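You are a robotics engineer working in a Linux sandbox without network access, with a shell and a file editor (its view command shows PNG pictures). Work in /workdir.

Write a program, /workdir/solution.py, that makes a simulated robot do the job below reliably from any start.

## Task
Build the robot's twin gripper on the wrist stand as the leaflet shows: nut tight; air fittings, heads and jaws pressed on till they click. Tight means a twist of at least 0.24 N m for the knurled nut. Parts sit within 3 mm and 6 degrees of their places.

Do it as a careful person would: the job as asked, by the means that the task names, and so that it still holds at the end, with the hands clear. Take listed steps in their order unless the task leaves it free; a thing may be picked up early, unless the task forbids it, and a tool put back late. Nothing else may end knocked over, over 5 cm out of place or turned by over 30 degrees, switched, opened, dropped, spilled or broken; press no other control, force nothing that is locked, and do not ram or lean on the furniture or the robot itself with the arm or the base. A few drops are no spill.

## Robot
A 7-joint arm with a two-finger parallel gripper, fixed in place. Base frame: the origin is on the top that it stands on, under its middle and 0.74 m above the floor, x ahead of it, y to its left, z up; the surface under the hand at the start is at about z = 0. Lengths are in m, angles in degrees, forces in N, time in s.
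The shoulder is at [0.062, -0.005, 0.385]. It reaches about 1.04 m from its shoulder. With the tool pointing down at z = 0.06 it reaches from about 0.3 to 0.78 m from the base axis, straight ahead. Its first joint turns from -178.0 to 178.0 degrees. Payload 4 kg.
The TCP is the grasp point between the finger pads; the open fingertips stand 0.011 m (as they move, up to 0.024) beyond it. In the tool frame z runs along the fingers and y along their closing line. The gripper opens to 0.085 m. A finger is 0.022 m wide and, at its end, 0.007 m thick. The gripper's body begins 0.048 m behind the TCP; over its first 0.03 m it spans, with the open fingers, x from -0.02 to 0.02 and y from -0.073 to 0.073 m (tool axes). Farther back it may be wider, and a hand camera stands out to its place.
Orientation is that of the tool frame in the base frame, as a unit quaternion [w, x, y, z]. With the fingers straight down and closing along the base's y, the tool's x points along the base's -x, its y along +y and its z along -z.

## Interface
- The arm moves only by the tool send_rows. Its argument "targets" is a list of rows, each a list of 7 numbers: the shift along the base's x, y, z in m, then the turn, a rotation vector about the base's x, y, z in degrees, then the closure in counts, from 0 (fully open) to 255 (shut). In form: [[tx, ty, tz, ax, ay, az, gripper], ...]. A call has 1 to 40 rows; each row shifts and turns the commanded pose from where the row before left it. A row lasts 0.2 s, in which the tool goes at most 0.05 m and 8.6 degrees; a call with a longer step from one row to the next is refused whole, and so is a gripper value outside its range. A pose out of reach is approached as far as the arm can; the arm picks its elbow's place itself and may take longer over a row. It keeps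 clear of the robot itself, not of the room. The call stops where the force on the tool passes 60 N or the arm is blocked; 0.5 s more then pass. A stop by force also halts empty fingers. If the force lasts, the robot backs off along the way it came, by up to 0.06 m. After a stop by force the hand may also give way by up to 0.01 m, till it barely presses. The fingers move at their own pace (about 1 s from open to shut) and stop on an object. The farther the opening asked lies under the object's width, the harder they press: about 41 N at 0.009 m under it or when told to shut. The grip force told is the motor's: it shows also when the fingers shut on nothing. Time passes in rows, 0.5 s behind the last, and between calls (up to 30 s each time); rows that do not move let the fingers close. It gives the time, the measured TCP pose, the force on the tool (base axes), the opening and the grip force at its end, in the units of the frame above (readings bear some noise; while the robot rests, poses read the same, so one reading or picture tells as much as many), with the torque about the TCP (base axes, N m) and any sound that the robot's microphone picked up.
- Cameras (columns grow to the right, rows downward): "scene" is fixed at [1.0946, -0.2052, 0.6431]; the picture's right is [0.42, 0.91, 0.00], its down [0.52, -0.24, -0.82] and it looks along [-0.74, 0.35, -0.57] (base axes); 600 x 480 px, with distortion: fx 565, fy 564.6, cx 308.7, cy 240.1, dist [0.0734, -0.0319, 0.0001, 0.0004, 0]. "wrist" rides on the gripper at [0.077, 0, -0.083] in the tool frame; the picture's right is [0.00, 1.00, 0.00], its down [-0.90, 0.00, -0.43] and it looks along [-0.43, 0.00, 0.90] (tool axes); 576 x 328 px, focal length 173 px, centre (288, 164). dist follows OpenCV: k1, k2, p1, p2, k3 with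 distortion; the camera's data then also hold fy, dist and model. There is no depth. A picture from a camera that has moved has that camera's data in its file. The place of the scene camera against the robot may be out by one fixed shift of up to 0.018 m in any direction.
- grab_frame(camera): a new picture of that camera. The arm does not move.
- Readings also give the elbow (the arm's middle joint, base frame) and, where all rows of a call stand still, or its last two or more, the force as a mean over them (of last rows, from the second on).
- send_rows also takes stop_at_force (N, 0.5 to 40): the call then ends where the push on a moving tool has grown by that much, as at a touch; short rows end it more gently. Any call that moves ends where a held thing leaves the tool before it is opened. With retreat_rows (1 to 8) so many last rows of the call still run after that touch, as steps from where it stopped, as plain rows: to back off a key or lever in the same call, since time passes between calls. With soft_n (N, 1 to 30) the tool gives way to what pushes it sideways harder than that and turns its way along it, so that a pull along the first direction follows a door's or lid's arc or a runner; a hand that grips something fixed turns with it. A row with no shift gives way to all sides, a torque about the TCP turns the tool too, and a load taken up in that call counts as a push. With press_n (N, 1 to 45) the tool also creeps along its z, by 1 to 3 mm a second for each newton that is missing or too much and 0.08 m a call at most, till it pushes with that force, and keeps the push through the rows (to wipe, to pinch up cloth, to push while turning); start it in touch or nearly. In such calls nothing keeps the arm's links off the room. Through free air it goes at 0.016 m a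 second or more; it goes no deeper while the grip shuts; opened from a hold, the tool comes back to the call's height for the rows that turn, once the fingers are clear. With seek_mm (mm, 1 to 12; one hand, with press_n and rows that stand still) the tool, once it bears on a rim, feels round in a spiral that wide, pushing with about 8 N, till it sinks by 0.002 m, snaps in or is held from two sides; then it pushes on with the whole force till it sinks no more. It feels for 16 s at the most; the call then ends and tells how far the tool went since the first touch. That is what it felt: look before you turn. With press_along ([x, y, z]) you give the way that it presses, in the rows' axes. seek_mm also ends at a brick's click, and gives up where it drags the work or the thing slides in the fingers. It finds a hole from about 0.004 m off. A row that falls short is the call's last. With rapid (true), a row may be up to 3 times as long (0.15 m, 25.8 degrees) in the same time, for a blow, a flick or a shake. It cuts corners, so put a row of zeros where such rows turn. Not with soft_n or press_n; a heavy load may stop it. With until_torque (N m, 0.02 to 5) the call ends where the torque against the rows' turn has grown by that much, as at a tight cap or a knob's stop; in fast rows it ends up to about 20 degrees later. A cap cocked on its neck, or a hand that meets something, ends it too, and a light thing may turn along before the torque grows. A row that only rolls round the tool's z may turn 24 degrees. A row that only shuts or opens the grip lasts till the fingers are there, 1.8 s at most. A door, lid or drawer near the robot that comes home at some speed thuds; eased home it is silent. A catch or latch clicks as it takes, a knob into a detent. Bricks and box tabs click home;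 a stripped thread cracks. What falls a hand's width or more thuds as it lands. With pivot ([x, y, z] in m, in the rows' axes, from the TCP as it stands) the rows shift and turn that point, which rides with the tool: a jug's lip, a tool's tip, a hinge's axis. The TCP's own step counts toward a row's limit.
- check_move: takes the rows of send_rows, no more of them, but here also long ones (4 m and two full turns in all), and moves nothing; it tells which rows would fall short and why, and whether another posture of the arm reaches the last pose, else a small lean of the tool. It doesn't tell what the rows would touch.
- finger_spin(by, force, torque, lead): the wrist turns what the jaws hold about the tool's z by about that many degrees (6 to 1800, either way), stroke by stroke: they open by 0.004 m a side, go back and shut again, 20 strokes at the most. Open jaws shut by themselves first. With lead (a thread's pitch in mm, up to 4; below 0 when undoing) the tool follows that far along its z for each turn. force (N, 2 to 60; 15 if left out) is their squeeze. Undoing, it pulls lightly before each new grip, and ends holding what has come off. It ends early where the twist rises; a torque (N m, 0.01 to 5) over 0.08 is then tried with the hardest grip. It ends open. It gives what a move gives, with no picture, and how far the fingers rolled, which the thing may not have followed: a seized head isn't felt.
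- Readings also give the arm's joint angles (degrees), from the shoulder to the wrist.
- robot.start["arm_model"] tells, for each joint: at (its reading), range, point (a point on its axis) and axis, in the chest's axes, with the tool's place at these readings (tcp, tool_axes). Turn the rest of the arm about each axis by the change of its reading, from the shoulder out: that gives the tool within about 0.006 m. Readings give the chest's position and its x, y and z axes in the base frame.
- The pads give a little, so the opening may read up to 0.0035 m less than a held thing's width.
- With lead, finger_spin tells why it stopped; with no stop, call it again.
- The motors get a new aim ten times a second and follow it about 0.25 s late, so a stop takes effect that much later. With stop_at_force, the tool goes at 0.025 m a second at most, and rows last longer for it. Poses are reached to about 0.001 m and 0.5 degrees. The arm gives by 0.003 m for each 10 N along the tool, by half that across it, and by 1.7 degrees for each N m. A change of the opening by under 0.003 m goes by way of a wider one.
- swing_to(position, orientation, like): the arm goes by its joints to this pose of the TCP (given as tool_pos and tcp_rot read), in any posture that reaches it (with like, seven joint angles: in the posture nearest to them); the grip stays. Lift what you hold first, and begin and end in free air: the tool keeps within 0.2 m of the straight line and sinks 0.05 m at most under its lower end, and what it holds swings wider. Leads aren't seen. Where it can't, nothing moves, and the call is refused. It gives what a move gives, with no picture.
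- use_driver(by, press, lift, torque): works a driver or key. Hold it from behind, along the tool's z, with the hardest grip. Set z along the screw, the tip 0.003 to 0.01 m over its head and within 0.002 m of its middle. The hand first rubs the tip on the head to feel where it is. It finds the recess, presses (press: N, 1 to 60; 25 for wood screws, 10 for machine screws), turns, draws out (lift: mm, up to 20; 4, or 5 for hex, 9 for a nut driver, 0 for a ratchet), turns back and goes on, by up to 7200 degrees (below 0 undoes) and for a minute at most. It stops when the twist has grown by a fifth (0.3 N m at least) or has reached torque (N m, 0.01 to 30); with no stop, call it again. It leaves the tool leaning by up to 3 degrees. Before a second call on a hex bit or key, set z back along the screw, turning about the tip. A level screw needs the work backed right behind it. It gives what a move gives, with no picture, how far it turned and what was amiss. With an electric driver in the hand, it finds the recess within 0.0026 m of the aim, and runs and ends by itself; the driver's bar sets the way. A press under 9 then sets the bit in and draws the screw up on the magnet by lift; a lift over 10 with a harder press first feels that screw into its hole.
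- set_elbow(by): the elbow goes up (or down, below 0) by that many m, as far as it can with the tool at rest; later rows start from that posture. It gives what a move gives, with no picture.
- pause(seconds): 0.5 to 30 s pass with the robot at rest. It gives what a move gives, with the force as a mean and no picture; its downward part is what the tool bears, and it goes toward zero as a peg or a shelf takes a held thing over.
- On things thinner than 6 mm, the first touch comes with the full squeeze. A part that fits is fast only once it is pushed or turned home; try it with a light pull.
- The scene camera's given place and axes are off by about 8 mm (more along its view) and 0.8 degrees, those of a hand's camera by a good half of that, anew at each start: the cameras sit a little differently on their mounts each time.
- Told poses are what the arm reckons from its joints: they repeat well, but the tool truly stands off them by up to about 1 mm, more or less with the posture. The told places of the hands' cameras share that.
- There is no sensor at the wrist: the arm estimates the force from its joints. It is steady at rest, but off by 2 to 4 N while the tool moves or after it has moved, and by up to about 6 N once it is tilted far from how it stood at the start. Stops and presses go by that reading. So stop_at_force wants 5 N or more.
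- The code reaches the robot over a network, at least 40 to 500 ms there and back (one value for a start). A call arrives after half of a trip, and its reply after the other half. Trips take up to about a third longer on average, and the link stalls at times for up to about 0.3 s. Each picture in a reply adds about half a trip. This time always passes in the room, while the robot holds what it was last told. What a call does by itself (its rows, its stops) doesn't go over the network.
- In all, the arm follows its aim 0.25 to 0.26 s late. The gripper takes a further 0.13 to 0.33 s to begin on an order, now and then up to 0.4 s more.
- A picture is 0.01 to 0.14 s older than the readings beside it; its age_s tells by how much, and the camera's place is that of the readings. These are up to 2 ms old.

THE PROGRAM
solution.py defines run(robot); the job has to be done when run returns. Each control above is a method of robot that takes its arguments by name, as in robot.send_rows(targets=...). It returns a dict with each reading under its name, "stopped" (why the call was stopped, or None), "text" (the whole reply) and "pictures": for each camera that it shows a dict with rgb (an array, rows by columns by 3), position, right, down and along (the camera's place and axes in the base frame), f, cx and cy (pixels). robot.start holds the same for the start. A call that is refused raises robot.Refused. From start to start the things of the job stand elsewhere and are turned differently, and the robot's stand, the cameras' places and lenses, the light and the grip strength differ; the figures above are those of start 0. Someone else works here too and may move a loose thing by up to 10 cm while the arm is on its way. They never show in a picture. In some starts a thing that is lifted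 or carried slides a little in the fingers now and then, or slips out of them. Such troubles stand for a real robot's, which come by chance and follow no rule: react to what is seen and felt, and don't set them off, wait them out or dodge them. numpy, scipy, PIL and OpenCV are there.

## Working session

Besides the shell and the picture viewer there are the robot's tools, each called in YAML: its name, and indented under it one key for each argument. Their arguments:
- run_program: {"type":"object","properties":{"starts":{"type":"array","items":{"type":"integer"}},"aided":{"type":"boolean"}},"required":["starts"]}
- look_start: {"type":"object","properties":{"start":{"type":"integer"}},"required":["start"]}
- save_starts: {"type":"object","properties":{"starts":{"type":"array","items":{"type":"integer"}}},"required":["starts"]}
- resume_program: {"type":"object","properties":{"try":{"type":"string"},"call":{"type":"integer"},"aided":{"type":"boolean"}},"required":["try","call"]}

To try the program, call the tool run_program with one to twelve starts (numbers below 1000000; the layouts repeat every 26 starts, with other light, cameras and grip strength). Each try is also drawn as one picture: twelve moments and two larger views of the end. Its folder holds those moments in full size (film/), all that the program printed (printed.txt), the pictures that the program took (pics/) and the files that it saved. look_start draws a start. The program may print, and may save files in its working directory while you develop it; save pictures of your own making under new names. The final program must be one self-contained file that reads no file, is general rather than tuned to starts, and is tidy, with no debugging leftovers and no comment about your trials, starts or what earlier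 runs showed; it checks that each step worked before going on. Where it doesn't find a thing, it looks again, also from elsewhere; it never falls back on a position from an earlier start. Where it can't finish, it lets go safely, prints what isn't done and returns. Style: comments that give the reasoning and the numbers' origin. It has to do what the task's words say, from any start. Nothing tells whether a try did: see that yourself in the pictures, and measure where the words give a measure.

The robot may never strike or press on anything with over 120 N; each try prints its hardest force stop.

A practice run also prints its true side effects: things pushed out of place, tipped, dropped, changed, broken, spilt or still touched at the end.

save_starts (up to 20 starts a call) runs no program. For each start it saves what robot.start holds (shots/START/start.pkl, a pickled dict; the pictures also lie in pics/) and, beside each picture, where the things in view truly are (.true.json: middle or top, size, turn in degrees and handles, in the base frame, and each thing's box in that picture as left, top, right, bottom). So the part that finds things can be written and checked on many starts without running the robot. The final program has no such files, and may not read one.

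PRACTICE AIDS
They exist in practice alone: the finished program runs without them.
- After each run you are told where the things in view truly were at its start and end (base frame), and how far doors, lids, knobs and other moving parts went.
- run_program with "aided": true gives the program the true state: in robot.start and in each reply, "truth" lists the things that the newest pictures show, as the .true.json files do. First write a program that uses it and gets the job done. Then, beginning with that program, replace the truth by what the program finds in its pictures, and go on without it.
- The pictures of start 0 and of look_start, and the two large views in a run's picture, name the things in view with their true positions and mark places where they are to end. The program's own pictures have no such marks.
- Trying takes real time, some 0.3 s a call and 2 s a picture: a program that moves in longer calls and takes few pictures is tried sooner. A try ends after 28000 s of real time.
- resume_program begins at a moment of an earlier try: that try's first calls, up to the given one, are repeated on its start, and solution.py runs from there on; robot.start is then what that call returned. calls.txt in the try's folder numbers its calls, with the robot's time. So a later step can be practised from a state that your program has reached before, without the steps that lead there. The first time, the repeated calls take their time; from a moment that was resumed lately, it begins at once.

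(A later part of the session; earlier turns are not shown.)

View /workdir/v/a.png

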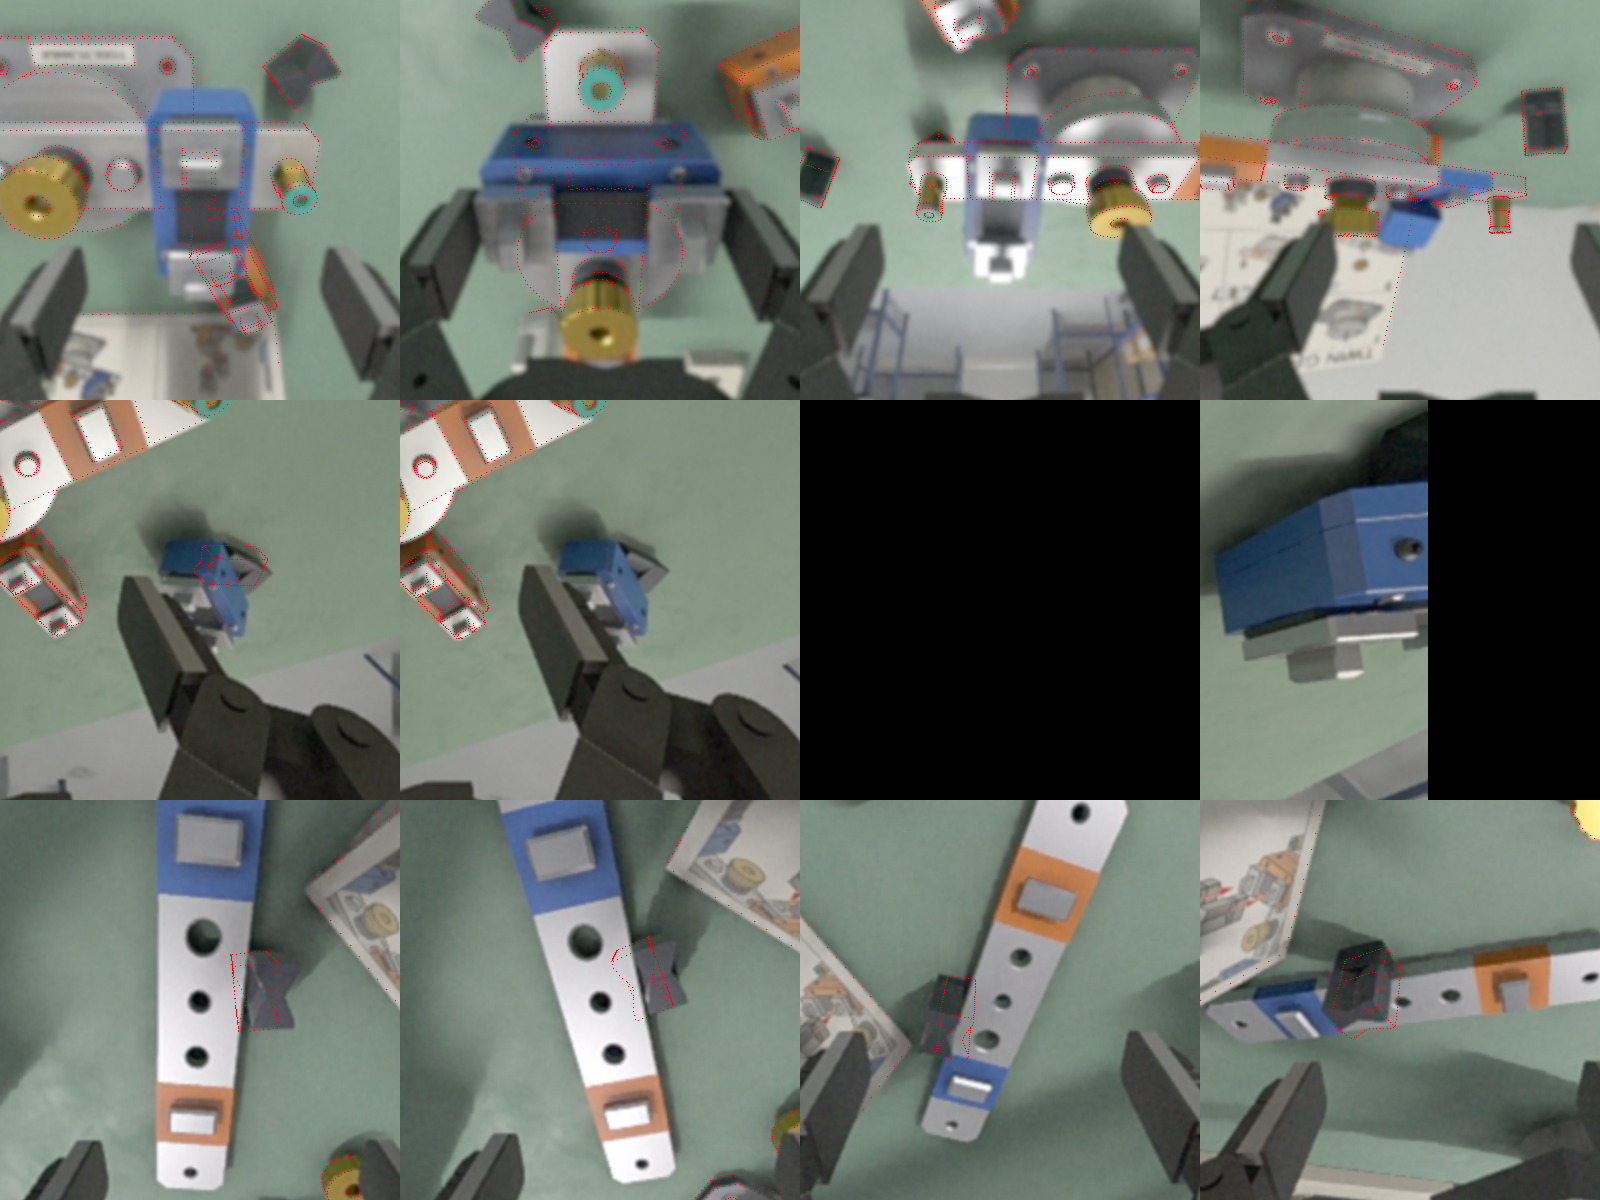

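```bash
cd /workdir && wc -l src/*.py && cat src/50_world.py
```

```text
   102 src/10_geometry.py
    75 src/15_colours.py
   242 src/20_shapes.py
   248 src/30_vision.py
   154 src/35_things.py
   168 src/40_arm.py
   409 src/50_world.py
   162 src/60_room.py
   254 src/65_holds.py
   103 src/67_slides.py
   255 src/70_scout.py
   421 src/80_fitter.py
    12 src/90_run.py
   103 src/t_full.py
    20 src/t_nut.py
    20 src/t_post.py
    21 src/t_pull.py
    29 src/t_pull2.py
    32 src/t_snap.py
    19 src/t_survey.py
  2849 total
# ------------------------------------------------------------------- world

MAP_RANGE = 1.3         # maps of the table go this far from the robot


def inside(polygon, points):
    """How far the points lie inside a convex outline, given by its sides' equations."""
    return -(points[..., :2] @ polygon[:, :2].T + polygon[:, 2]).max(-1)


def table_points(bare, focal, centre, pose):
    """Where the bare table of a picture lies, as far out as the arm can get."""
    solid = cv2.erode(bare.astype(np.uint8), np.ones((9, 9), np.uint8))
    rows, columns = np.nonzero(solid[::4, ::4])
    rays = np.column_stack([(4 * np.column_stack([columns, rows]) - centre) / focal,
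                            np.ones(len(rows))]) @ pose[:3, :3].T
    rays = rays[rays[:, 2] < -0.3 * norm(rays, axis=1)]
    points = (pose[:3, 3] - rays * pose[2, 3] / rays[:, 2:])[:, :2]
    return points[norm(points, axis=1) < MAP_RANGE]


def table_grid(table, step):
    """Points of the table's top within the arm's reach, a step apart."""
    marks = np.arange(-1.1, 1.1, step)
    points = np.stack(np.meshgrid(marks, marks, [0.0]), -1).reshape(-1, 3)
    points = points[norm(points[:, :2] - SHOULDER[:2], axis=1) < 1.04]
    return points[inside(table, points) > 0]


def grid_cells(points, size):
    """Row and column of points in a map of the table with cells of this size."""
    index = np.clip(np.rint((points[..., :2] + MAP_RANGE) / size), 0, 2 * MAP_RANGE / size - 1)
    return tuple(np.moveaxis(index.astype(int), -1, 0))


def ground_map(things, ceiling):
    """How high these things stand, in cells of 2 mm, without what begins above a ceiling."""
    heights = np.zeros((round(MAP_RANGE / MM),) * 2, np.float32)
    pieces = [moved(thing.pose, hull.points) for thing in things for hull in thing.kind.shape.hulls]
    for corners in sorted(pieces, key=lambda corners: corners[:, 2].max()):
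        if corners[:, 2].min() < ceiling:
            outline = np.int32(np.column_stack(grid_cells(corners, 2 * MM)[::-1]))
            cv2.fillConvexPoly(heights, cv2.convexHull(outline), corners[:, 2].max())
    return heights


def strangers(evidence, points):
    """Those of the points just above which the pictures show something not yet known."""
    found = np.zeros(len(points), bool)
    # Of a dowel only the top differs from the table, so two heights are tried.
    for height in (0.010, 0.031):
        raised, votes, total = points + [0, 0, height], 0, 1e-9
        for one in evidence:
            where, seen = one.locate(raised)
            weight = seen / ((raised - one.view.pose[:3, 3]) ** 2).sum(1) ** 2
            votes, total = votes + weight * one.foreign[where], total + weight
        found |= votes / total > 0.55
    return points[found]


def guesses(kind, attitudes, seeds, evidence, ground=None, samples=60):
    """Poses of a kind over the seeds, one for each place, in the order that its colours suit.

    It is tried at any yaw in each of the attitudes: on the table, or else let down onto a
    map of the ground, and then free to tip as well. At first only a few samples of its
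    surface are compared.
    """
    shape, free = kind.shape, float(ground is not None)
    sizes = np.sort(np.ptp(shape.corners, axis=0))
    step = np.clip(sizes[1] / 4, 0.003, 0.025)
    swing = np.clip(np.degrees(step / sizes[2]) * 3, 18 * free, 30)
    seeds = seeds[np.unique(np.rint(seeds[:, :2] / step), axis=0, return_index=True)[1]]

    def ranked(poses, count, keep):
        scores = np.concatenate([match_colours(shape, batch, evidence, count)[0]
                                 for batch in np.array_split(poses, len(poses) // 2000 + 1)])
        return poses[np.argsort(-scores)[:np.clip((scores > 5).sum(), 1, keep)]]

    def spread(attitude):
        period = kind.period if abs(attitude[2, 2]) > 0.99 else 360
        for yaw in np.arange(0, period, swing):
            poses = np.tile(turn("z", yaw) @ attitude, (len(seeds), 1, 1))
            poses[:, :2, 3] += seeds[:, :2]
            if free:
                points = moved(turn("z", yaw) @ attitude, shape.skin[::len(shape.skin) // 100])
                under = ground[grid_cells(points + seeds[:, None], 2 * MM)]
                poses[:, 2, 3] += np.maximum((under - points[:, 2]).max(1), 0)
            yield poses

    poses = np.vstack([ranked(np.vstack(list(spread(attitude))), samples, 2000 // len(attitudes))
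                       for attitude in attitudes])
    poses = ranked(poses, 3 * samples, 2000)
    random = np.random.default_rng(0)
    while len(poses):
        # Each guess is bettered by trying small motions at random, on a shrinking scale.
        best = poses[0]
        for scale in (1, 0.7, 0.5, 0.3, 0.2, 0.1):
            motions = random.normal(0, scale, (50, 6)) * [1, 1, free, free, free, 1]
            middle = moved(best, shape.middle)
            trials = [twist(middle + motion[:3] * step, motion[3:] * swing) @ shift(*-middle) @ best
                      for motion in motions]
            best = ranked(np.array([best] + trials), 5 * samples, 1)[0]
        yield best
        apart = norm(((poses - poses[0]) @ np.append(shape.middle, 1))[:, :3], axis=1)
        unlike = np.abs(poses[:, :3, 2] @ poses[0, :3, 2]) < 0.8
        poses = poses[(apart > max(shape.radius, 0.03)) | (unlike & bool(free))]


class World:
    """What is known of the table and the things on it, and the pictures it rests on."""

    def __init__(self):
        self.camera = Camera()
        self.views = []
        self.table_corners, self.table = np.zeros((0, 2)), None
        self.wall = None
        self.leaflet, self.stand, self.holder = Thing(LEAFLET), Thing(STAND), Thing(HOLDER)
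        self.parts = [Thing(kind, None, base, seat) for kind, base, seat in STEPS]
        self.mount = Thing(MOUNT, np.eye(4))
        self.things = [self.mount, self.leaflet, self.stand, self.holder, *self.parts]

    def imagined(self):
        """A copy in which things can be moved about."""
        world = copy.copy(self)
        world.things = [copy.copy(thing) for thing in self.things]
        world.parts = world.things[-len(self.parts):]
        return world

    def known(self, *but):
        return [thing for thing in self.things if thing.pose is not None and thing not in but]

    def missing(self):
        return [thing for thing in self.things if thing.pose is None]

    def seat_of(self, part):
        return self.stand.pose @ part.seat

    def base_of(self, part):
        return next(thing for thing in self.things if thing.kind is part.base)

    def is_next(self, part):
        """Whether all the steps before this part's are done."""
        return all(other.done for other in self.parts[:self.parts.index(part)])

    def hides(self, part, eye):
        """Whether anything is between a part and the eye."""
        return any(other.kind.shape.hides(moved(inverse(other.pose), part.middle[None]),
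                                          moved(inverse(other.pose), eye))[0]
                   for other in self.known(part))

    def forget(self, thing):
        """The thing isn't where it was, and the pictures so far would mislead."""
        thing.last_seen, thing.pose = thing.middle, None
        thing.seated = thing.done = False
        self.views = []

    def widen_table(self, points):
        points = np.vstack([self.table_corners, points])
        if len(points) > 3:
            hull = ConvexHull(points)
            self.table_corners, self.table = points[hull.vertices], hull.equations

    def add_view(self, view):
        """Takes a view in; a loose thing that it shows to be gone is forgotten."""
        self.widen_table(table_points(view.bare, view.focal, view.centre, view.pose))

        def contradicts(evidence):
            agreement, judged, facing = match_colours(thing.kind.shape, thing.pose[None],
                                                      [evidence], 200)[:, 0]
            return judged > max(60, facing / 2) and agreement < 0

        # The first test is quick, but takes no account of what may hide the thing.
        rough = self.evidence(view, *self.things)
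        for thing in (self.holder, *self.parts):
            if (thing.pose is not None and not thing.seated and contradicts(rough)
                    and contradicts(self.evidence(view, thing))):
                self.forget(thing)
        self.views = self.views[-23:] + [view]

    def evidence(self, view, *but):
        return Evidence(view, Solid([prism(self.table_corners / MM, -1, 0)]), self.known(*but))

    def sightings(self, thing, views, place):
        """The thing in these views, for fit_edges; `place` turns unknowns into its pose."""
        others = [(other.kind.shape, other.pose) for other in self.known(thing)]
        return [Sighting(view, thing.kind.shape,
                         lambda x, back=inverse(view.pose): back @ place(x), others)
                for view in views]

    def refit(self, thing, pose, views, reaches, doubt=0.004, free=False):
        """The pose moved to fit the edges, and the share that fits. Unless free, it stays level."""
        middle = moved(pose, thing.kind.shape.middle)
        swing = np.degrees(doubt / thing.kind.shape.radius)
        spread = np.repeat([doubt, swing], 3)
        axes = np.eye(6) if free else np.eye(6)[[0, 1, 5]]

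        def place(x):
            return twist(middle + x @ axes[:, :3], x @ axes[:, 3:]) @ shift(*-middle) @ pose

        unknowns, share = fit_edges(self.sightings(thing, views, place), axes @ spread, reaches)
        return place(unknowns), share

    def recognise(self, things, fallen=False):
        """Looks for these things on the table in the pictures at hand, upright unless fallen."""
        seeds, found = table_grid(self.table, 0.003), {}
        while wanted := {thing.kind: thing for thing in things[::-1] if thing.pose is None}:
            evidence = [self.evidence(view) for view in self.views[-9:]]
            seeds = strangers(evidence, seeds)
            if not len(seeds):
                return
            # Guesses are kept from round to round, but all are made anew before giving up.
            if not any(score > 0 for score, _ in found.values()):
                found = {}
            for kind in wanted.keys() - found.keys():
                poses = [pose for rest in kind.rests()[:None if fallen else 1]
                         for pose in itertools.islice(guesses(kind, [rest], seeds, evidence), 3)]
                poses = [other for pose in poses for other in kind.mistakable(pose)]
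                found[kind] = self.best_of(wanted[kind], poses, evidence)
            # What explains the most pixels goes first: a small shape can hide in a big thing.
            best = wanted[max(found, key=lambda kind: found[kind][0])]
            score, pose = found.pop(best.kind)
            if score <= 0:
                return
            best.pose = pose
            found = {kind: (score, pose) for kind, (score, pose) in found.items()
                     if norm(moved(pose, kind.shape.middle) - best.middle)
                     > kind.shape.radius + best.kind.shape.radius + 0.02}

    def recognise_tumbled(self, part, place, least_share):
        """Looks around a place for a part that may have fallen onto or against other things."""
        kind = part.kind
        self.recognise([part] + self.missing(), fallen=True)
        flat, part.pose = part.pose, None
        views = sorted(self.views, key=lambda view: norm(view.pose[:3, 3] - place))[:4]
        evidence = [self.evidence(view) for view in views]
        poses = [nudged(self.seat_of(part), UP * height * MM)
                 for height in range(0, kind.lead_in + 1, 5)]
        things = self.known(self.mount, self.leaflet)
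        # It may lie beneath the stand's disc and the bar, which begin 42 mm up, or on top.
        for ceiling, lowest in ((0.04, 0), (1, 0.04)):
            ground = ground_map(things, ceiling)
            away = cv2.distanceTransform(np.uint8(ground <= lowest), cv2.DIST_L2, 3) * 2 * MM
            seeds = table_grid(self.table, 0.003)
            cells = grid_cells(seeds, 2 * MM)
            seeds[:, 2] = ground[cells]
            seeds = strangers(evidence, seeds[(away[cells] < kind.shape.radius)
                                              & (norm((seeds - place)[:, :2], axis=1) < 0.2)])
            if len(seeds):
                poses += [other for pose in itertools.islice(
                    guesses(kind, kind.attitudes(), seeds, evidence, ground), 6)
                          for other in kind.mistakable(pose)]
        score, pose = self.best_of(part, poses, evidence, True, least_share)
        # A pose that is free to tip always fits a little better.
        if flat is not None and self.best_of(part, [flat], evidence)[0] >= 0.85 * score:
            part.pose = flat
        elif score > 0:
            part.pose = kind.rolled_level(pose)

    def oddest_place(self, but):
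        """Where the most is seen that isn't accounted for, away from these places; or None."""
        points = strangers([self.evidence(view) for view in self.views],
                           table_grid(self.table, 0.005))
        away = cdist(points, np.reshape(but, (-1, 3)) * [1, 1, 0]).min(1, initial=1)
        points = points[away > 0.08]
        return points[(cdist(points, points) < 0.015).sum(1).argmax()] if len(points) else None

    def best_of(self, thing, poses, evidence, free=False, least_share=0.6):
        """Fits guesses to the edges. Returns the best one's score, 0 if none holds, and pose."""
        return max((self.judge(thing, pose, evidence, free, least_share) for pose in poses),
                   key=first_item)

    def judge(self, thing, pose, evidence, free, least_share):
        shape = thing.kind.shape
        sums = np.array([match_colours(shape, pose[None], [one], 300)[:, 0] for one in evidence])
        if sums[:, 0].sum() < max(0.1 * sums[:, 1].sum(), 5):
            return 0, pose
        best = [evidence[i] for i in np.argsort(-sums[:, 1])[:4 if free else 2] if sums[i, 1] > 0]
        pose, share = self.refit(thing, pose, [one.view for one in best],
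                                 (6, 4, 3, 2, 1.5) if free else (4, 2.5, 1.5), free=free)
        agreement, judged, _ = match_colours(shape, pose[None], evidence, 600)[:, 0]
        in_sight = (sums[:, 1] / sums[:, 2]).max()
        spill = spill_over(shape, pose, best)
        DEBUG(thing, pose, agreement, judged, share, in_sight, spill, self.overlap(thing, pose))
        # Right guesses meet over 0.7 of their edges and wrong ones about half. The two biggest
        # things are found before the camera is calibrated, when it is a few pixels off.
        if thing in (self.leaflet, self.stand):
            good = agreement > max(0.5 * judged, 2500) and share > 0.15 and spill < 0.4
        else:
            good = (agreement > max(0.25 * judged, 15) and share - spill / 2 > least_share
                    and in_sight > 0.25 and self.overlap(thing, pose) < 3 * MM)
        return agreement * share * good, pose

    def overlap(self, thing, pose):
        """How deep a thing would be in the table or in others.

        Over its seat it has room, and so it may have in the holder, whose holes take a dowel.
        """
        shape = thing.kind.shape
        points = moved(pose, shape.skin[::3])
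        if thing.seat is not None and norm((pose - self.seat_of(thing))[:2, 3]) < 0.005:
            return 0
        near = [other for other in self.known(thing, self.mount, self.leaflet, self.holder)
                if norm(other.middle - points[0]) < other.kind.shape.radius + 2 * shape.radius]
        return -min([points[:, 2].min()]
                    + [other.kind.shape.gaps(moved(inverse(other.pose), points)).min()
                       for other in near])

    def confirm(self, part, view):
        """Fits a part anew in a close view; failing that, looks for it all over the view."""
        if part.pose is not None:
            # One view tells where a part is on the table, but not how it leans on something.
            free = not part.kind.lies_flat(part.pose)
            views = self.views[-4:] if free else [view]
            evidence = [self.evidence(one, part) for one in views]
            _, judged, facing = match_colours(part.kind.shape, part.pose[None], evidence[-1:], 300)
            if judged < 0.3 * facing:
                return      # it is hidden from here, so the grasp has to tell
            rough = self.refit(part, part.pose, views, (7, 4), free=free)[0]
            # Where it is expected, it needn't show as many edges as it takes to find it.
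            score, pose = self.best_of(part, [part.pose, rough], evidence, free, least_share=0.4)
            if score > 0:
                # A jaw that was found with one end hidden may have been taken end for end.
                rival, turned = self.judge(part, pose @ part.kind.end_for_end, evidence, free, 0.6)
                part.pose = turned if rival > score and not part.kind.reversible else pose
                return
            self.forget(part)
            self.views = [view]
        self.recognise([part])

    def calibrate(self, views, reaches):
        """Fits the camera's place on the tool, and the stand's on the table, to its edges."""
        mount, pose = self.camera.mount, self.stand.pose

        def results(x):
            return mount @ twist(x[:3], x[3:6]), pose @ shift(x[6], x[7]) @ turn("z", x[8])

        def place(x, view):
            new_mount, new_pose = results(x)
            return inverse(view.tool @ new_mount) @ new_pose

        sightings = [Sighting(view, STAND.shape, partial(place, view=view), []) for view in views]
        # The task gives the camera's error as a good half of 8 mm and 0.8 degrees.
        unknowns, share = fit_edges(sightings, [0.005] * 3 + [0.5] * 3 + [0.008, 0.008, 2], reaches)
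        self.camera.mount, self.stand.pose = results(unknowns)
        return share

    def refit_best(self, thing, motions, views, reaches, doubt=0.004):
        """Refits a thing from several poses, and keeps the one that the edges bear out best."""
        thing.pose = max((self.refit(thing, thing.pose @ motion, views, reaches, doubt)
                          for motion in motions), key=lambda fit: fit[1])[0]

    def orient_stand(self, views):
        """Settles the stand's turn: its foot is nearly square, and its two holes nearly alike."""
        self.refit_best(self.stand, [turn("z", degrees) for degrees in range(0, 180, 10)],
                        views, (6, 3, 1.5))
        self.refit_best(self.stand, STAND.twins(), views, (1.5, 1.5))

    def find_leaflet(self):
        """Only its foot shows against the table, so its middle is sought well around that."""
        evidence = [self.evidence(view, self.leaflet) for view in self.views[-9:]]
        seeds = strangers(evidence, table_grid(self.table, 0.02))
        around = np.array(list(itertools.product((-0.08, 0, 0.08), (-0.08, 0, 0.08), (0,))))
        if len(seeds):
            poses = guesses(LEAFLET, LEAFLET.rests(), (seeds[:, None] + around).reshape(-1, 3),
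                            evidence, samples=200)
            poses = [self.refit(self.leaflet, pose, self.views, (12, 8), doubt=0.02)[0]
                     for pose in itertools.islice(poses, 3)]
            score, pose = self.best_of(self.leaflet, poses, evidence)
            if score > 0:
                self.leaflet.pose = pose
                self.place_wall()

    def place_wall(self):
        """The leaflet stands with its back to the wall, a good 20 mm from it."""
        # Its ends look much like the wall, so its colours leave it free to slide along.
        self.refit_best(self.leaflet, [shift(x) for x in np.linspace(-0.15, 0.15, 11)],
                        self.views, (12, 8, 4, 2), doubt=0.02)
        normal = self.leaflet.pose[:3, 1]
        self.wall = np.append(normal, -normal @ moved(self.leaflet.pose, np.array([0, 0.116, 0])))

    def clarity(self, view, points, hidden=True):
        """How likely a view is to give away a part at each of the points.

        The thin dowel is sure to be recognised from 0.3 m, and hardly from 0.6 m.
        """
        if hidden:
            seen = self.evidence(view).locate(points)[1]
        else:
            # The fingers reach up to about six tenths of the picture's height.
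            pixels = view.pixels(moved(inverse(view.pose), points))
            seen = ((pixels > 0) & (pixels < view.size * (1, 0.6))).all(1)
        return seen * np.interp(norm(points - view.pose[:3, 3], axis=1), (0.3, 0.7), (0.9, 0))

    def unexplored(self, things):
        """Points just above the table, and how much a look at each may help to find things."""
        points, interest = table_grid(self.table, 0.02), 0
        for thing in things:
            away = 0 if thing.last_seen is None else norm((points - thing.last_seen)[:, :2], axis=1)
            interest = interest + 0.02 + np.exp(-(away / 0.12) ** 2) * np.ones(len(points))
        # Something that shows but isn't recognised yet is worth a closer look.
        evidence = [self.evidence(view) for view in self.views[-9:]]
        unknown = strangers(evidence, table_grid(self.table, 0.005))
        interest[cdist(points, unknown).min(1, initial=1) < 0.015] *= 4
        points[:, 2] = 0.015
        for view in self.views:
            interest *= 1 - self.clarity(view, points)
        return points, interest
```

```bash
cd /workdir && cat src/60_room.py src/70_scout.py
```

```text
# ------------------------------------------------------------------- paths

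MARGIN = 0.02           # kept from all things on the way; the arm cuts corners by up to half that
LOOK_OFF = 0.06         # the last look at a part is taken from this far before the grasp
SPIN_LIMIT = 155        # the last joint ends at about 175


@dataclass
class Body:
    """What moves with the tool: the hand at some opening, and perhaps a part in it."""
    opening: float
    load: Shape = None
    load_pose: np.ndarray = None        # in the tool frame

    @cached_property
    def cloud(self):
        points = hand(self.opening).cloud
        if self.load is None:
            return points
        return np.vstack([points, moved(self.load_pose, self.load.cloud[::7])])


class Room:
    """The free space as it is known now: points on all things, and a map of their heights."""
    CELL = 0.005

    def __init__(self, world, *but):
        self.wall, self.table = world.wall, world.table
        # The hand travels over any loose part (55 mm), even one that has been moved. But where
        # the whole table is known, a part is carried low, so that it can't fall far.
        self.floors = 0.075, 0.065 if world.missing() else 0.03
        self.points = np.float32(np.vstack([moved(thing.pose, thing.kind.shape.cloud)
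                                            for thing in world.known(*but)]))
        heights = np.zeros((round(2 * MAP_RANGE / self.CELL),) * 2, np.float32)
        np.maximum.at(heights, grid_cells(self.points, self.CELL), self.points[:, 2] + MARGIN)
        size = 2 * round(MARGIN / self.CELL) + 1
        self.heights = cv2.dilate(heights, cv2.getStructuringElement(cv2.MORPH_ELLIPSE,
                                                                     (size, size)))
        # The arm keeps its links clear of its own mount, but it doesn't know of the leaflet.
        card = moved(world.leaflet.pose, LEAFLET.shape.cloud)
        self.tall = card[card[:, 2] > 0.15][::9]

    def from_wall(self, points):
        return -(points @ self.wall[:3] + self.wall[3])

    def lift(self, pose, body):
        """How much higher the tool has to be to pass over everything here."""
        points = moved(pose, body.cloud)
        heights = self.heights[grid_cells(points, self.CELL)]
        return (np.maximum(heights, self.floors[body.load is not None]) - points[:, 2]).max()

    def gap(self, pose, solid):
        """The least distance from a solid at this pose to any thing, up to MARGIN."""
        points = moved(np.float32(inverse(pose)), self.points)
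        low, high = solid.corners.min(0) - MARGIN, solid.corners.max(0) + MARGIN
        for axis in (1, 0, 2):
            points = points[(points[:, axis] > low[axis]) & (points[:, axis] < high[axis])]
        return min(solid.gaps(points).min(initial=MARGIN),
                   self.from_wall(moved(pose, solid.corners)).min())

    def reaches(self, pose):
        """Whether the arm gets there with its links (46 mm in radius) clear of the room."""
        links = elbow_and_wrist(pose)
        if links is None:
            return False
        elbow, wrist = links
        # The elbow may be out by 0.1 m before it is raised again; behind the robot is its post.
        if (self.from_wall(elbow) < 0.15 or self.from_wall(wrist) < 0.08
                or abs(bearing(wrist - SHOULDER)) > 130):
            return False
        for a, b in ((SHOULDER, elbow), (elbow, wrist)):
            along = np.clip((self.tall - a) @ (b - a) / norm(b - a) ** 2, 0, 1)
            if norm(self.tall - a - along[:, None] * (b - a), axis=1).min() < 0.07:
                return False
        return True

    def way_out(self, pose, body, least=0.002, directions=None):
        """Poses on a way from here into the open, and the hand's narrowest gap on it.

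        The way is straight, or else bends upward after LOOK_OFF. It is None where the hand
        would come nearer than `least` to anything, or the part in it nearer than it is at first.
        """
        back = -pose[:3, 2]
        if directions is None:
            directions = [back] if back[2] > 0.99 else [back, UP, back * [1, 1, 0.3]]
        loaded = body.load is not None
        leeway = min(self.gap(pose @ body.load_pose, body.load) - MM, least) if loaded else 0
        ways = [(direction / norm(direction), np.inf) for direction in directions]
        for direction, straight in ways + [(one, LOOK_OFF) for one, _ in ways if one[2] < 0.99]:
            way, narrowest = [], MARGIN
            for distance in np.arange(0, 0.35, 0.012):
                ahead = nudged(pose, direction * min(distance, straight)
                               + UP * max(distance - straight, 0))
                if not self.reaches(ahead):
                    break
                narrowest = min(narrowest, self.gap(ahead, hand(body.opening)))
                if narrowest < least or (
                        loaded and self.gap(ahead @ body.load_pose, body.load) < leeway):
                    break
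                way.append(ahead)
                if self.lift(ahead, body) <= 0:
                    return way, narrowest
            if not way:
                break
        return None, 0

    def route(self, start, goal, body):
        """Poses between two stances in the open that arch over all things; None if none do."""
        # How far the hand's outermost points go for a change of 1 in each term of a stance.
        length = np.abs(goal - start) @ [0.012, 1, 1, 0.005, 0.005, 0.002]
        shares = np.linspace(0, 1, int(length / MARGIN) + 8)
        best = None
        for bow in (0, -0.08, 0.08, -0.16, 0.16):
            stances = start + shares[:, None] * (goal - start)
            stances[:, 1] += bow * np.sin(np.pi * shares)
            lifts = np.array([max(self.lift(pose_of(stance), body), 0) for stance in stances])
            # Once up it stays up till the last thing is passed, and it climbs a step early.
            lifts = np.maximum.reduce([lifts, np.r_[lifts[1:], 0], np.r_[0, lifts[:-1]]])
            needed = stances[:, 2] + lifts
            stances[:, 2] = np.minimum(np.maximum.accumulate(needed),
                                       np.maximum.accumulate(needed[::-1])[::-1])
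            poses = [pose_of(stance) for stance in stances]
            cost = lifts.max() + abs(bow) / 2
            if body.load is not None:
                # A part is kept well over the table.
                inland = inside(self.table, np.array(poses)[:, :3, 3])
                cost += 5 * max(min(inland[0], inland[-1], 0.15) - inland.min(), 0)
            if (best is None or cost < best[0]) and all(
                    self.reaches(pose) and self.from_wall(moved(pose, body.cloud)).min() > 0.01
                    for pose in poses[1:-1]):
                best = cost, poses + [pose_of(goal)]
                if cost < 0.12:
                    break

    @cached_property
    def open_map(self):
        free = np.uint8(self.heights == 0)
        return self.CELL * (cv2.distanceTransform(free, cv2.DIST_L2, 5)
                            - cv2.distanceTransform(1 - free, cv2.DIST_L2, 5))

    def openness(self, points):
        """How far points of the table are from its edge and all things; below 0 among them."""
        return np.minimum(self.open_map[grid_cells(points, self.CELL)], inside(self.table, points))

    def free_spots(self, stand):
        """Points of the table in easy reach with room to put a part down, the best first."""
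        points = table_grid(self.table, 0.02)
        reach = norm(points[:, :2] - SHOULDER[:2], axis=1)
        points = points[(reach > 0.34) & (reach < 0.66) & (inside(self.table, points) > 0.05)]
        # The finished gripper will stand over the table this far from the stand's middle.
        beyond = np.abs(moved(inverse(stand), points)[:, :2]) - (0.15, 0.07)
        room = np.minimum(self.openness(points), norm(np.maximum(beyond, 0), axis=1))
        merit = (np.minimum(room, 0.09) - norm(points - stand[:3, 3], axis=1) / 25
                 - np.maximum(norm(points[:, :2] - SHOULDER[:2], axis=1) - 0.58, 0) / 3)
        spots = []
        for point in points[np.argsort(-merit)]:
            if len(spots) < 4 and all(norm(point - spot) > 0.06 for spot in spots):
                spots.append(point)
        return spots


# ------------------------------------------------------ moving and looking

class Scout:
    """Takes the hand about the table without touching anything, and finds things."""

    def __init__(self, robot):
        self.robot = robot
        self.arm, self.world = Arm(robot), World()
        self.held, self.in_hand = None, None        # a part, and its pose in the tool frame

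    def body(self):
        if self.held:
            return Body(self.arm.opening, self.held.kind.shape, self.in_hand)
        return Body(self.arm.opening)

    def room(self):
        return Room(self.world, self.held)

    def view(self):
        picture = self.robot.grab_frame(camera="wrist")["pictures"]["wrist"]
        if self.held:
            self.held.pose = self.arm.pose @ self.in_hand
        return View(picture, self.world.camera, self.arm.pose, self.arm.opening)

    def look(self):
        view = self.view()
        self.world.add_view(view)
        return view

    def check_hold(self):
        """Notices when the part has left the fingers, which then shut on nothing."""
        if self.held and (self.arm.opening < 0.006 or "left the tool" in self.arm.text):
            part, self.held = self.held, None
            part.pose = self.arm.pose @ self.in_hand
            self.world.forget(part)
            # Till they are opened, the robot would stop any move on account of it.
            self.arm.set_opening(self.arm.opening + RELEASE)
            raise Trouble(f"the {part.kind.name} slipped out of the fingers")

    def glide(self, poses, in_the_open=True):
        """Goes along poses in free air: at 0.2 m/s, or 0.12 m/s with a part in the hand."""
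        stride, swing = (0.024, 6) if self.held else (0.04, 8)
        # After each 50 degrees or so that the tool has turned, the posture is mended.
        stances = np.array([stance_of(pose)[3:] for pose in [self.arm.aim] + poses])
        turned = np.cumsum(np.abs(wrapped(np.diff(stances, axis=0))) @ [2, 0, 1])
        legs = np.minimum(turned / (turned[-1] + 1e-6), 0.999) * np.ceil(turned[-1] / 60) // 1
        for leg in np.unique(legs):
            stopped = self.arm.move([pose for pose, its in zip(poses, legs) if its == leg],
                                    stride, swing)
            self.check_hold()
            if stopped:
                raise Trouble(f"the arm was stopped on its way: {stopped}")
            self.arm.trust_readings()
            if in_the_open:
                self.arm.raise_elbow()
                if self.arm.is_wound_up() and self.world.wall is not None:
                    self.unwind_wrist()
                self.check_hold()

    def unwind_wrist(self):
        """Flips the wrist over, if the wide swing that this takes has room here or higher up."""
        arm, room, body, here = self.arm, self.room(), self.body(), self.arm.aim
        for _ in range(3):
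            joints, swing = arm.wrist_flip()
            lift = max(room.lift(pose, body) for pose in swing)
            higher = nudged(arm.aim, UP * (lift + MARGIN))
            if lift <= 0 or not room.reaches(higher):
                break
            arm.move([higher], 0.024)
        if lift <= 0 and all(room.from_wall(moved(pose, body.cloud)).min() > MARGIN
                             for pose in swing):
            arm.change_posture(joints)
        if not alike(arm.aim, here, 0.003, 2):
            arm.move([here], 0.024)

    def way_out(self, room, body):
        here = self.arm.aim
        # The hand may be touching something now; then it only has to get no deeper.
        least = min(room.gap(here, hand(body.opening)) - MM, 0.002)
        return (room.way_out(here, body, least, [UP, -here[:3, 2], -here[:3, 2] * [1, 1, 0.3]])[0]
                or [here, nudged(here, UP * max(room.lift(here, body), 0))])

    def back_off(self):
        """Takes the hand straight out into the open."""
        self.glide(self.way_out(self.room(), self.body()))

    def travel(self, goal, direction=None):
        """Takes the tool to a pose: out into the open, over all things, and in again.

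        If a direction is given, the hand comes in from there.
        """
        room, body = self.room(), self.body()
        way_out = self.way_out(room, body)
        way_in = room.way_out(goal, body, MM, None if direction is None else [direction, UP])[0]
        route = way_in and room.route(self.arm.stance(way_out[-1]), stance_of(way_in[-1]), body)
        if not route:
            raise Trouble("there is no free way to where the hand has to go")
        self.glide(way_out + route)
        if len(way_in) > 1:
            self.glide(way_in[::-1], in_the_open=False)

    def survey(self):
        """Finds the leaflet and the stand, calibrates the camera, and finds all the rest."""
        world = self.world
        self.arm.raise_elbow()
        for heading in self.safe_headings():
            # The pictures go round from the side to which the hand is turned already.
            spins = np.array([135, 45, -45, -135]) * np.sign(self.arm.stance(self.arm.aim)[5] + 0.1)
            for spin in spins:
                # At this height the fingertips clear the leaflet, the tallest thing, by 50 mm.
                start, goal = self.arm.stance(self.arm.aim), [heading, 0.42, 0.33, 0, 0, spin]
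                self.glide([pose_of(stance) for stance in np.linspace(start, goal, 30)])
                self.look()
            world.find_leaflet()
            world.recognise([world.stand])
            if world.leaflet.pose is not None and world.stand.pose is not None:
                if self.calibrate(spins[::-1]):
                    break
                self.travel(pose_of(goal))
                world.stand.pose, world.camera.mount = None, CAMERA_MOUNT
        else:
            raise Stuck("the leaflet or the wrist stand is nowhere to be seen")
        world.place_wall()
        world.recognise(world.missing())
        # A part that isn't found now is looked for again when its turn comes.
        with contextlib.suppress(Trouble):
            self.search(world.missing())

    def safe_headings(self):
        """Headings that keep the hand deep inside the table, and so far from the wall."""
        pictures = self.robot.start["pictures"]
        scene = pictures["scene"]
        pose = shift(*scene["position"])
        pose[:3, :3] = np.transpose([scene["right"], scene["down"], scene["along"]])
        bare = colour_bins(cv2.GaussianBlur(scene["rgb"].astype(np.float32), (0, 0), 1))[2]
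        self.world.add_view(View(pictures["wrist"], self.world.camera, self.arm.pose,
                                 self.arm.opening))
        # The scene camera's place is a few cm out, which is good enough for this alone.
        table = ConvexHull(np.vstack([self.world.table_corners, table_points(
            bare, scene["f"], np.array([scene["cx"], scene["cy"]]), pose)])).equations
        best = max(range(-120, 121, 3),
                   key=lambda heading: inside(table, pose_of([heading, 0.42, 0, 0, 0, 0])[:3, 3]))
        return best, best - 15, best + 15

    def calibrate(self, spins):
        """Looks at the stand from four sides, close up, to learn where the camera truly is.

        Returns whether it is the stand indeed, of whose edges some 0.8 then fit.
        """
        world = self.world
        world.calibrate(world.views, (8, 6, 4, 3, 2))
        close = []
        room, body = self.room(), self.body()
        stance = stance_of(shift(*world.stand.pose[:2, 3], 0.145) @ POINTING_DOWN)
        for spin, side in zip(spins, (1, -1, -1, 1)):
            # Seen now to the left and now to the right, it also shows how the camera is rolled.
            # With the TCP 30 mm past it, it is halfway up the picture.
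            poses = [pose_of(np.append(stance[:5], spin)) @ shift(-0.03, side * aside)
                     for aside in (0.13, -0.13, 0.08, -0.08, 0.04, -0.04, 0)]
            self.travel(next((pose for pose in poses if room.lift(pose, body) <= 0
                              and pose_cost(room, pose, body, 0.015)[0] < 2), poses[-1]))
            close.append(self.look())
        world.calibrate(world.views, (6, 4, 3, 2))
        world.orient_stand(close)
        share = world.calibrate(world.views, (3, 2, 1.5, 1.5))
        DEBUG("calibrated", share)
        return share > 0.6

    def search(self, things, fallen=False, looks=12):
        """Looks from place after place until these things are found, or the looks are spent."""
        world = self.world
        # Near the robot the tool leans inward to look under the plate, and far off outward.
        posts = ((0.36, 0.12, 25), (0.33, 0.16, 0), (0.43, 0.16, 0), (0.54, 0.16, 0),
                 (0.66, 0.16, 0), (0.66, 0.16, -35))
        stances = [np.array([heading, distance, height, 0, lean, spin])
                   for heading in range(-120, 121, 15) for spin in range(-135, 136, 45)
                   for distance, height, lean in posts
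                   if inside(world.table, pose_of([heading, distance, 0, 0, lean, 0])[:3, 3]) > 0]
        for count in range(looks):
            things = [thing for thing in things if thing.pose is None]
            if not things:
                return
            points, interest = world.unexplored(things)
            self.look_from(stances,
                           lambda view, hidden: world.clarity(view, points, hidden) @ interest)
            world.recognise(things + world.missing(), fallen or count >= 3)

    def look_around(self, place):
        """Looks at a place from three sides, close up."""
        world, place = self.world, place * [1, 1, 0] + UP * 0.015
        stances = [stance_of(shift(*place) @ turn("z", side) @ turn("y", lean) @ shift(z=distance)
                             @ turn("z", spin) @ POINTING_DOWN)
                   for side in range(0, 360, 30) for lean in (0, 25, 50)
                   for distance in (0.1, 0.16, 0.24) for spin in (0, 180)]
        points = place + [(x, y, 0) for x, y in itertools.product(np.arange(-3, 4) / 50, repeat=2)]
        interest, sides = np.ones(len(points)), []

        def gain(view, hidden):
            sight = view.pose[:3, 3] - place
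            # Views 45 degrees apart tell as much of depth as they do of the rest.
            novelty = min([45] + [angle_of(side @ sight / norm(sight)) for side in sides]) + 5
            return world.clarity(view, points, hidden) @ interest * novelty / norm(sight)

        for _ in range(3):
            view = self.look_from(stances, gain)
            interest *= 1 - 0.7 * world.clarity(view, points)
            sides.append((view.pose[:3, 3] - place) / norm(view.pose[:3, 3] - place))

    def look_from(self, stances, gain):
        """Looks from the free stance whose view gains the most, for the least way."""
        room, body, here = self.room(), self.body(), self.arm.stance(self.arm.aim)
        sample = self.world.views[-1] if self.world.views else self.look()

        def demerit(stance, hidden=False):
            way = np.abs(stance - here) @ [1 / 100, 1, 0, 1 / 100, 1 / 100, 1 / 300]
            return -gain(sample.imagined_at(pose_of(stance)), hidden) / (1 + way)

        def is_free(stance):
            pose = pose_of(stance)
            return (abs(stance[5]) < SPIN_LIMIT and room.reaches(pose)
                    and room.lift(pose, body) <= 0 and room.gap(pose, hand(body.opening)) > 0.015)

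        # What things hide takes longer to work out, so it is done for the best few alone.
        best = itertools.islice(filter(is_free, sorted(stances, key=demerit)), 30)
        for stance in sorted(best, key=partial(demerit, hidden=True)):
            if room.route(here, stance, body):
                self.travel(pose_of(stance))
                return self.look()
        raise Trouble("there is no free place to look from")

    def recover(self, part):
        """Finds a part that has fallen or been moved, or that hasn't been seen at all."""
        world, places = self.world, []
        self.back_off()
        self.arm.set_opening(FULL_OPENING)
        for attempt in range(5):
            place = world.oddest_place(places) if attempt % 3 else part.last_seen
            # It may have been taken for a part of its colours: the dowels differ in size alone.
            for other in world.parts if attempt == 2 else ():
                if (other.pose is not None and not other.seated and other.kind is not part.kind
                        and other.kind.shape.made_of == part.kind.shape.made_of):
                    world.forget(other)
                    place = other.last_seen
            if place is not None:
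                places.append(place)
                self.look_around(place)
                # Back at the likeliest place, fewer edges will do: it may lie in shade or glare.
                world.recognise_tumbled(part, place, 0.6 if attempt < 3 else 0.4)
            self.search([part], fallen=True, looks=4)
            DEBUG("recovered", part, attempt)
            if part.pose is not None:
                return
        raise Stuck(f"the {part.kind.name} is nowhere to be seen")
```

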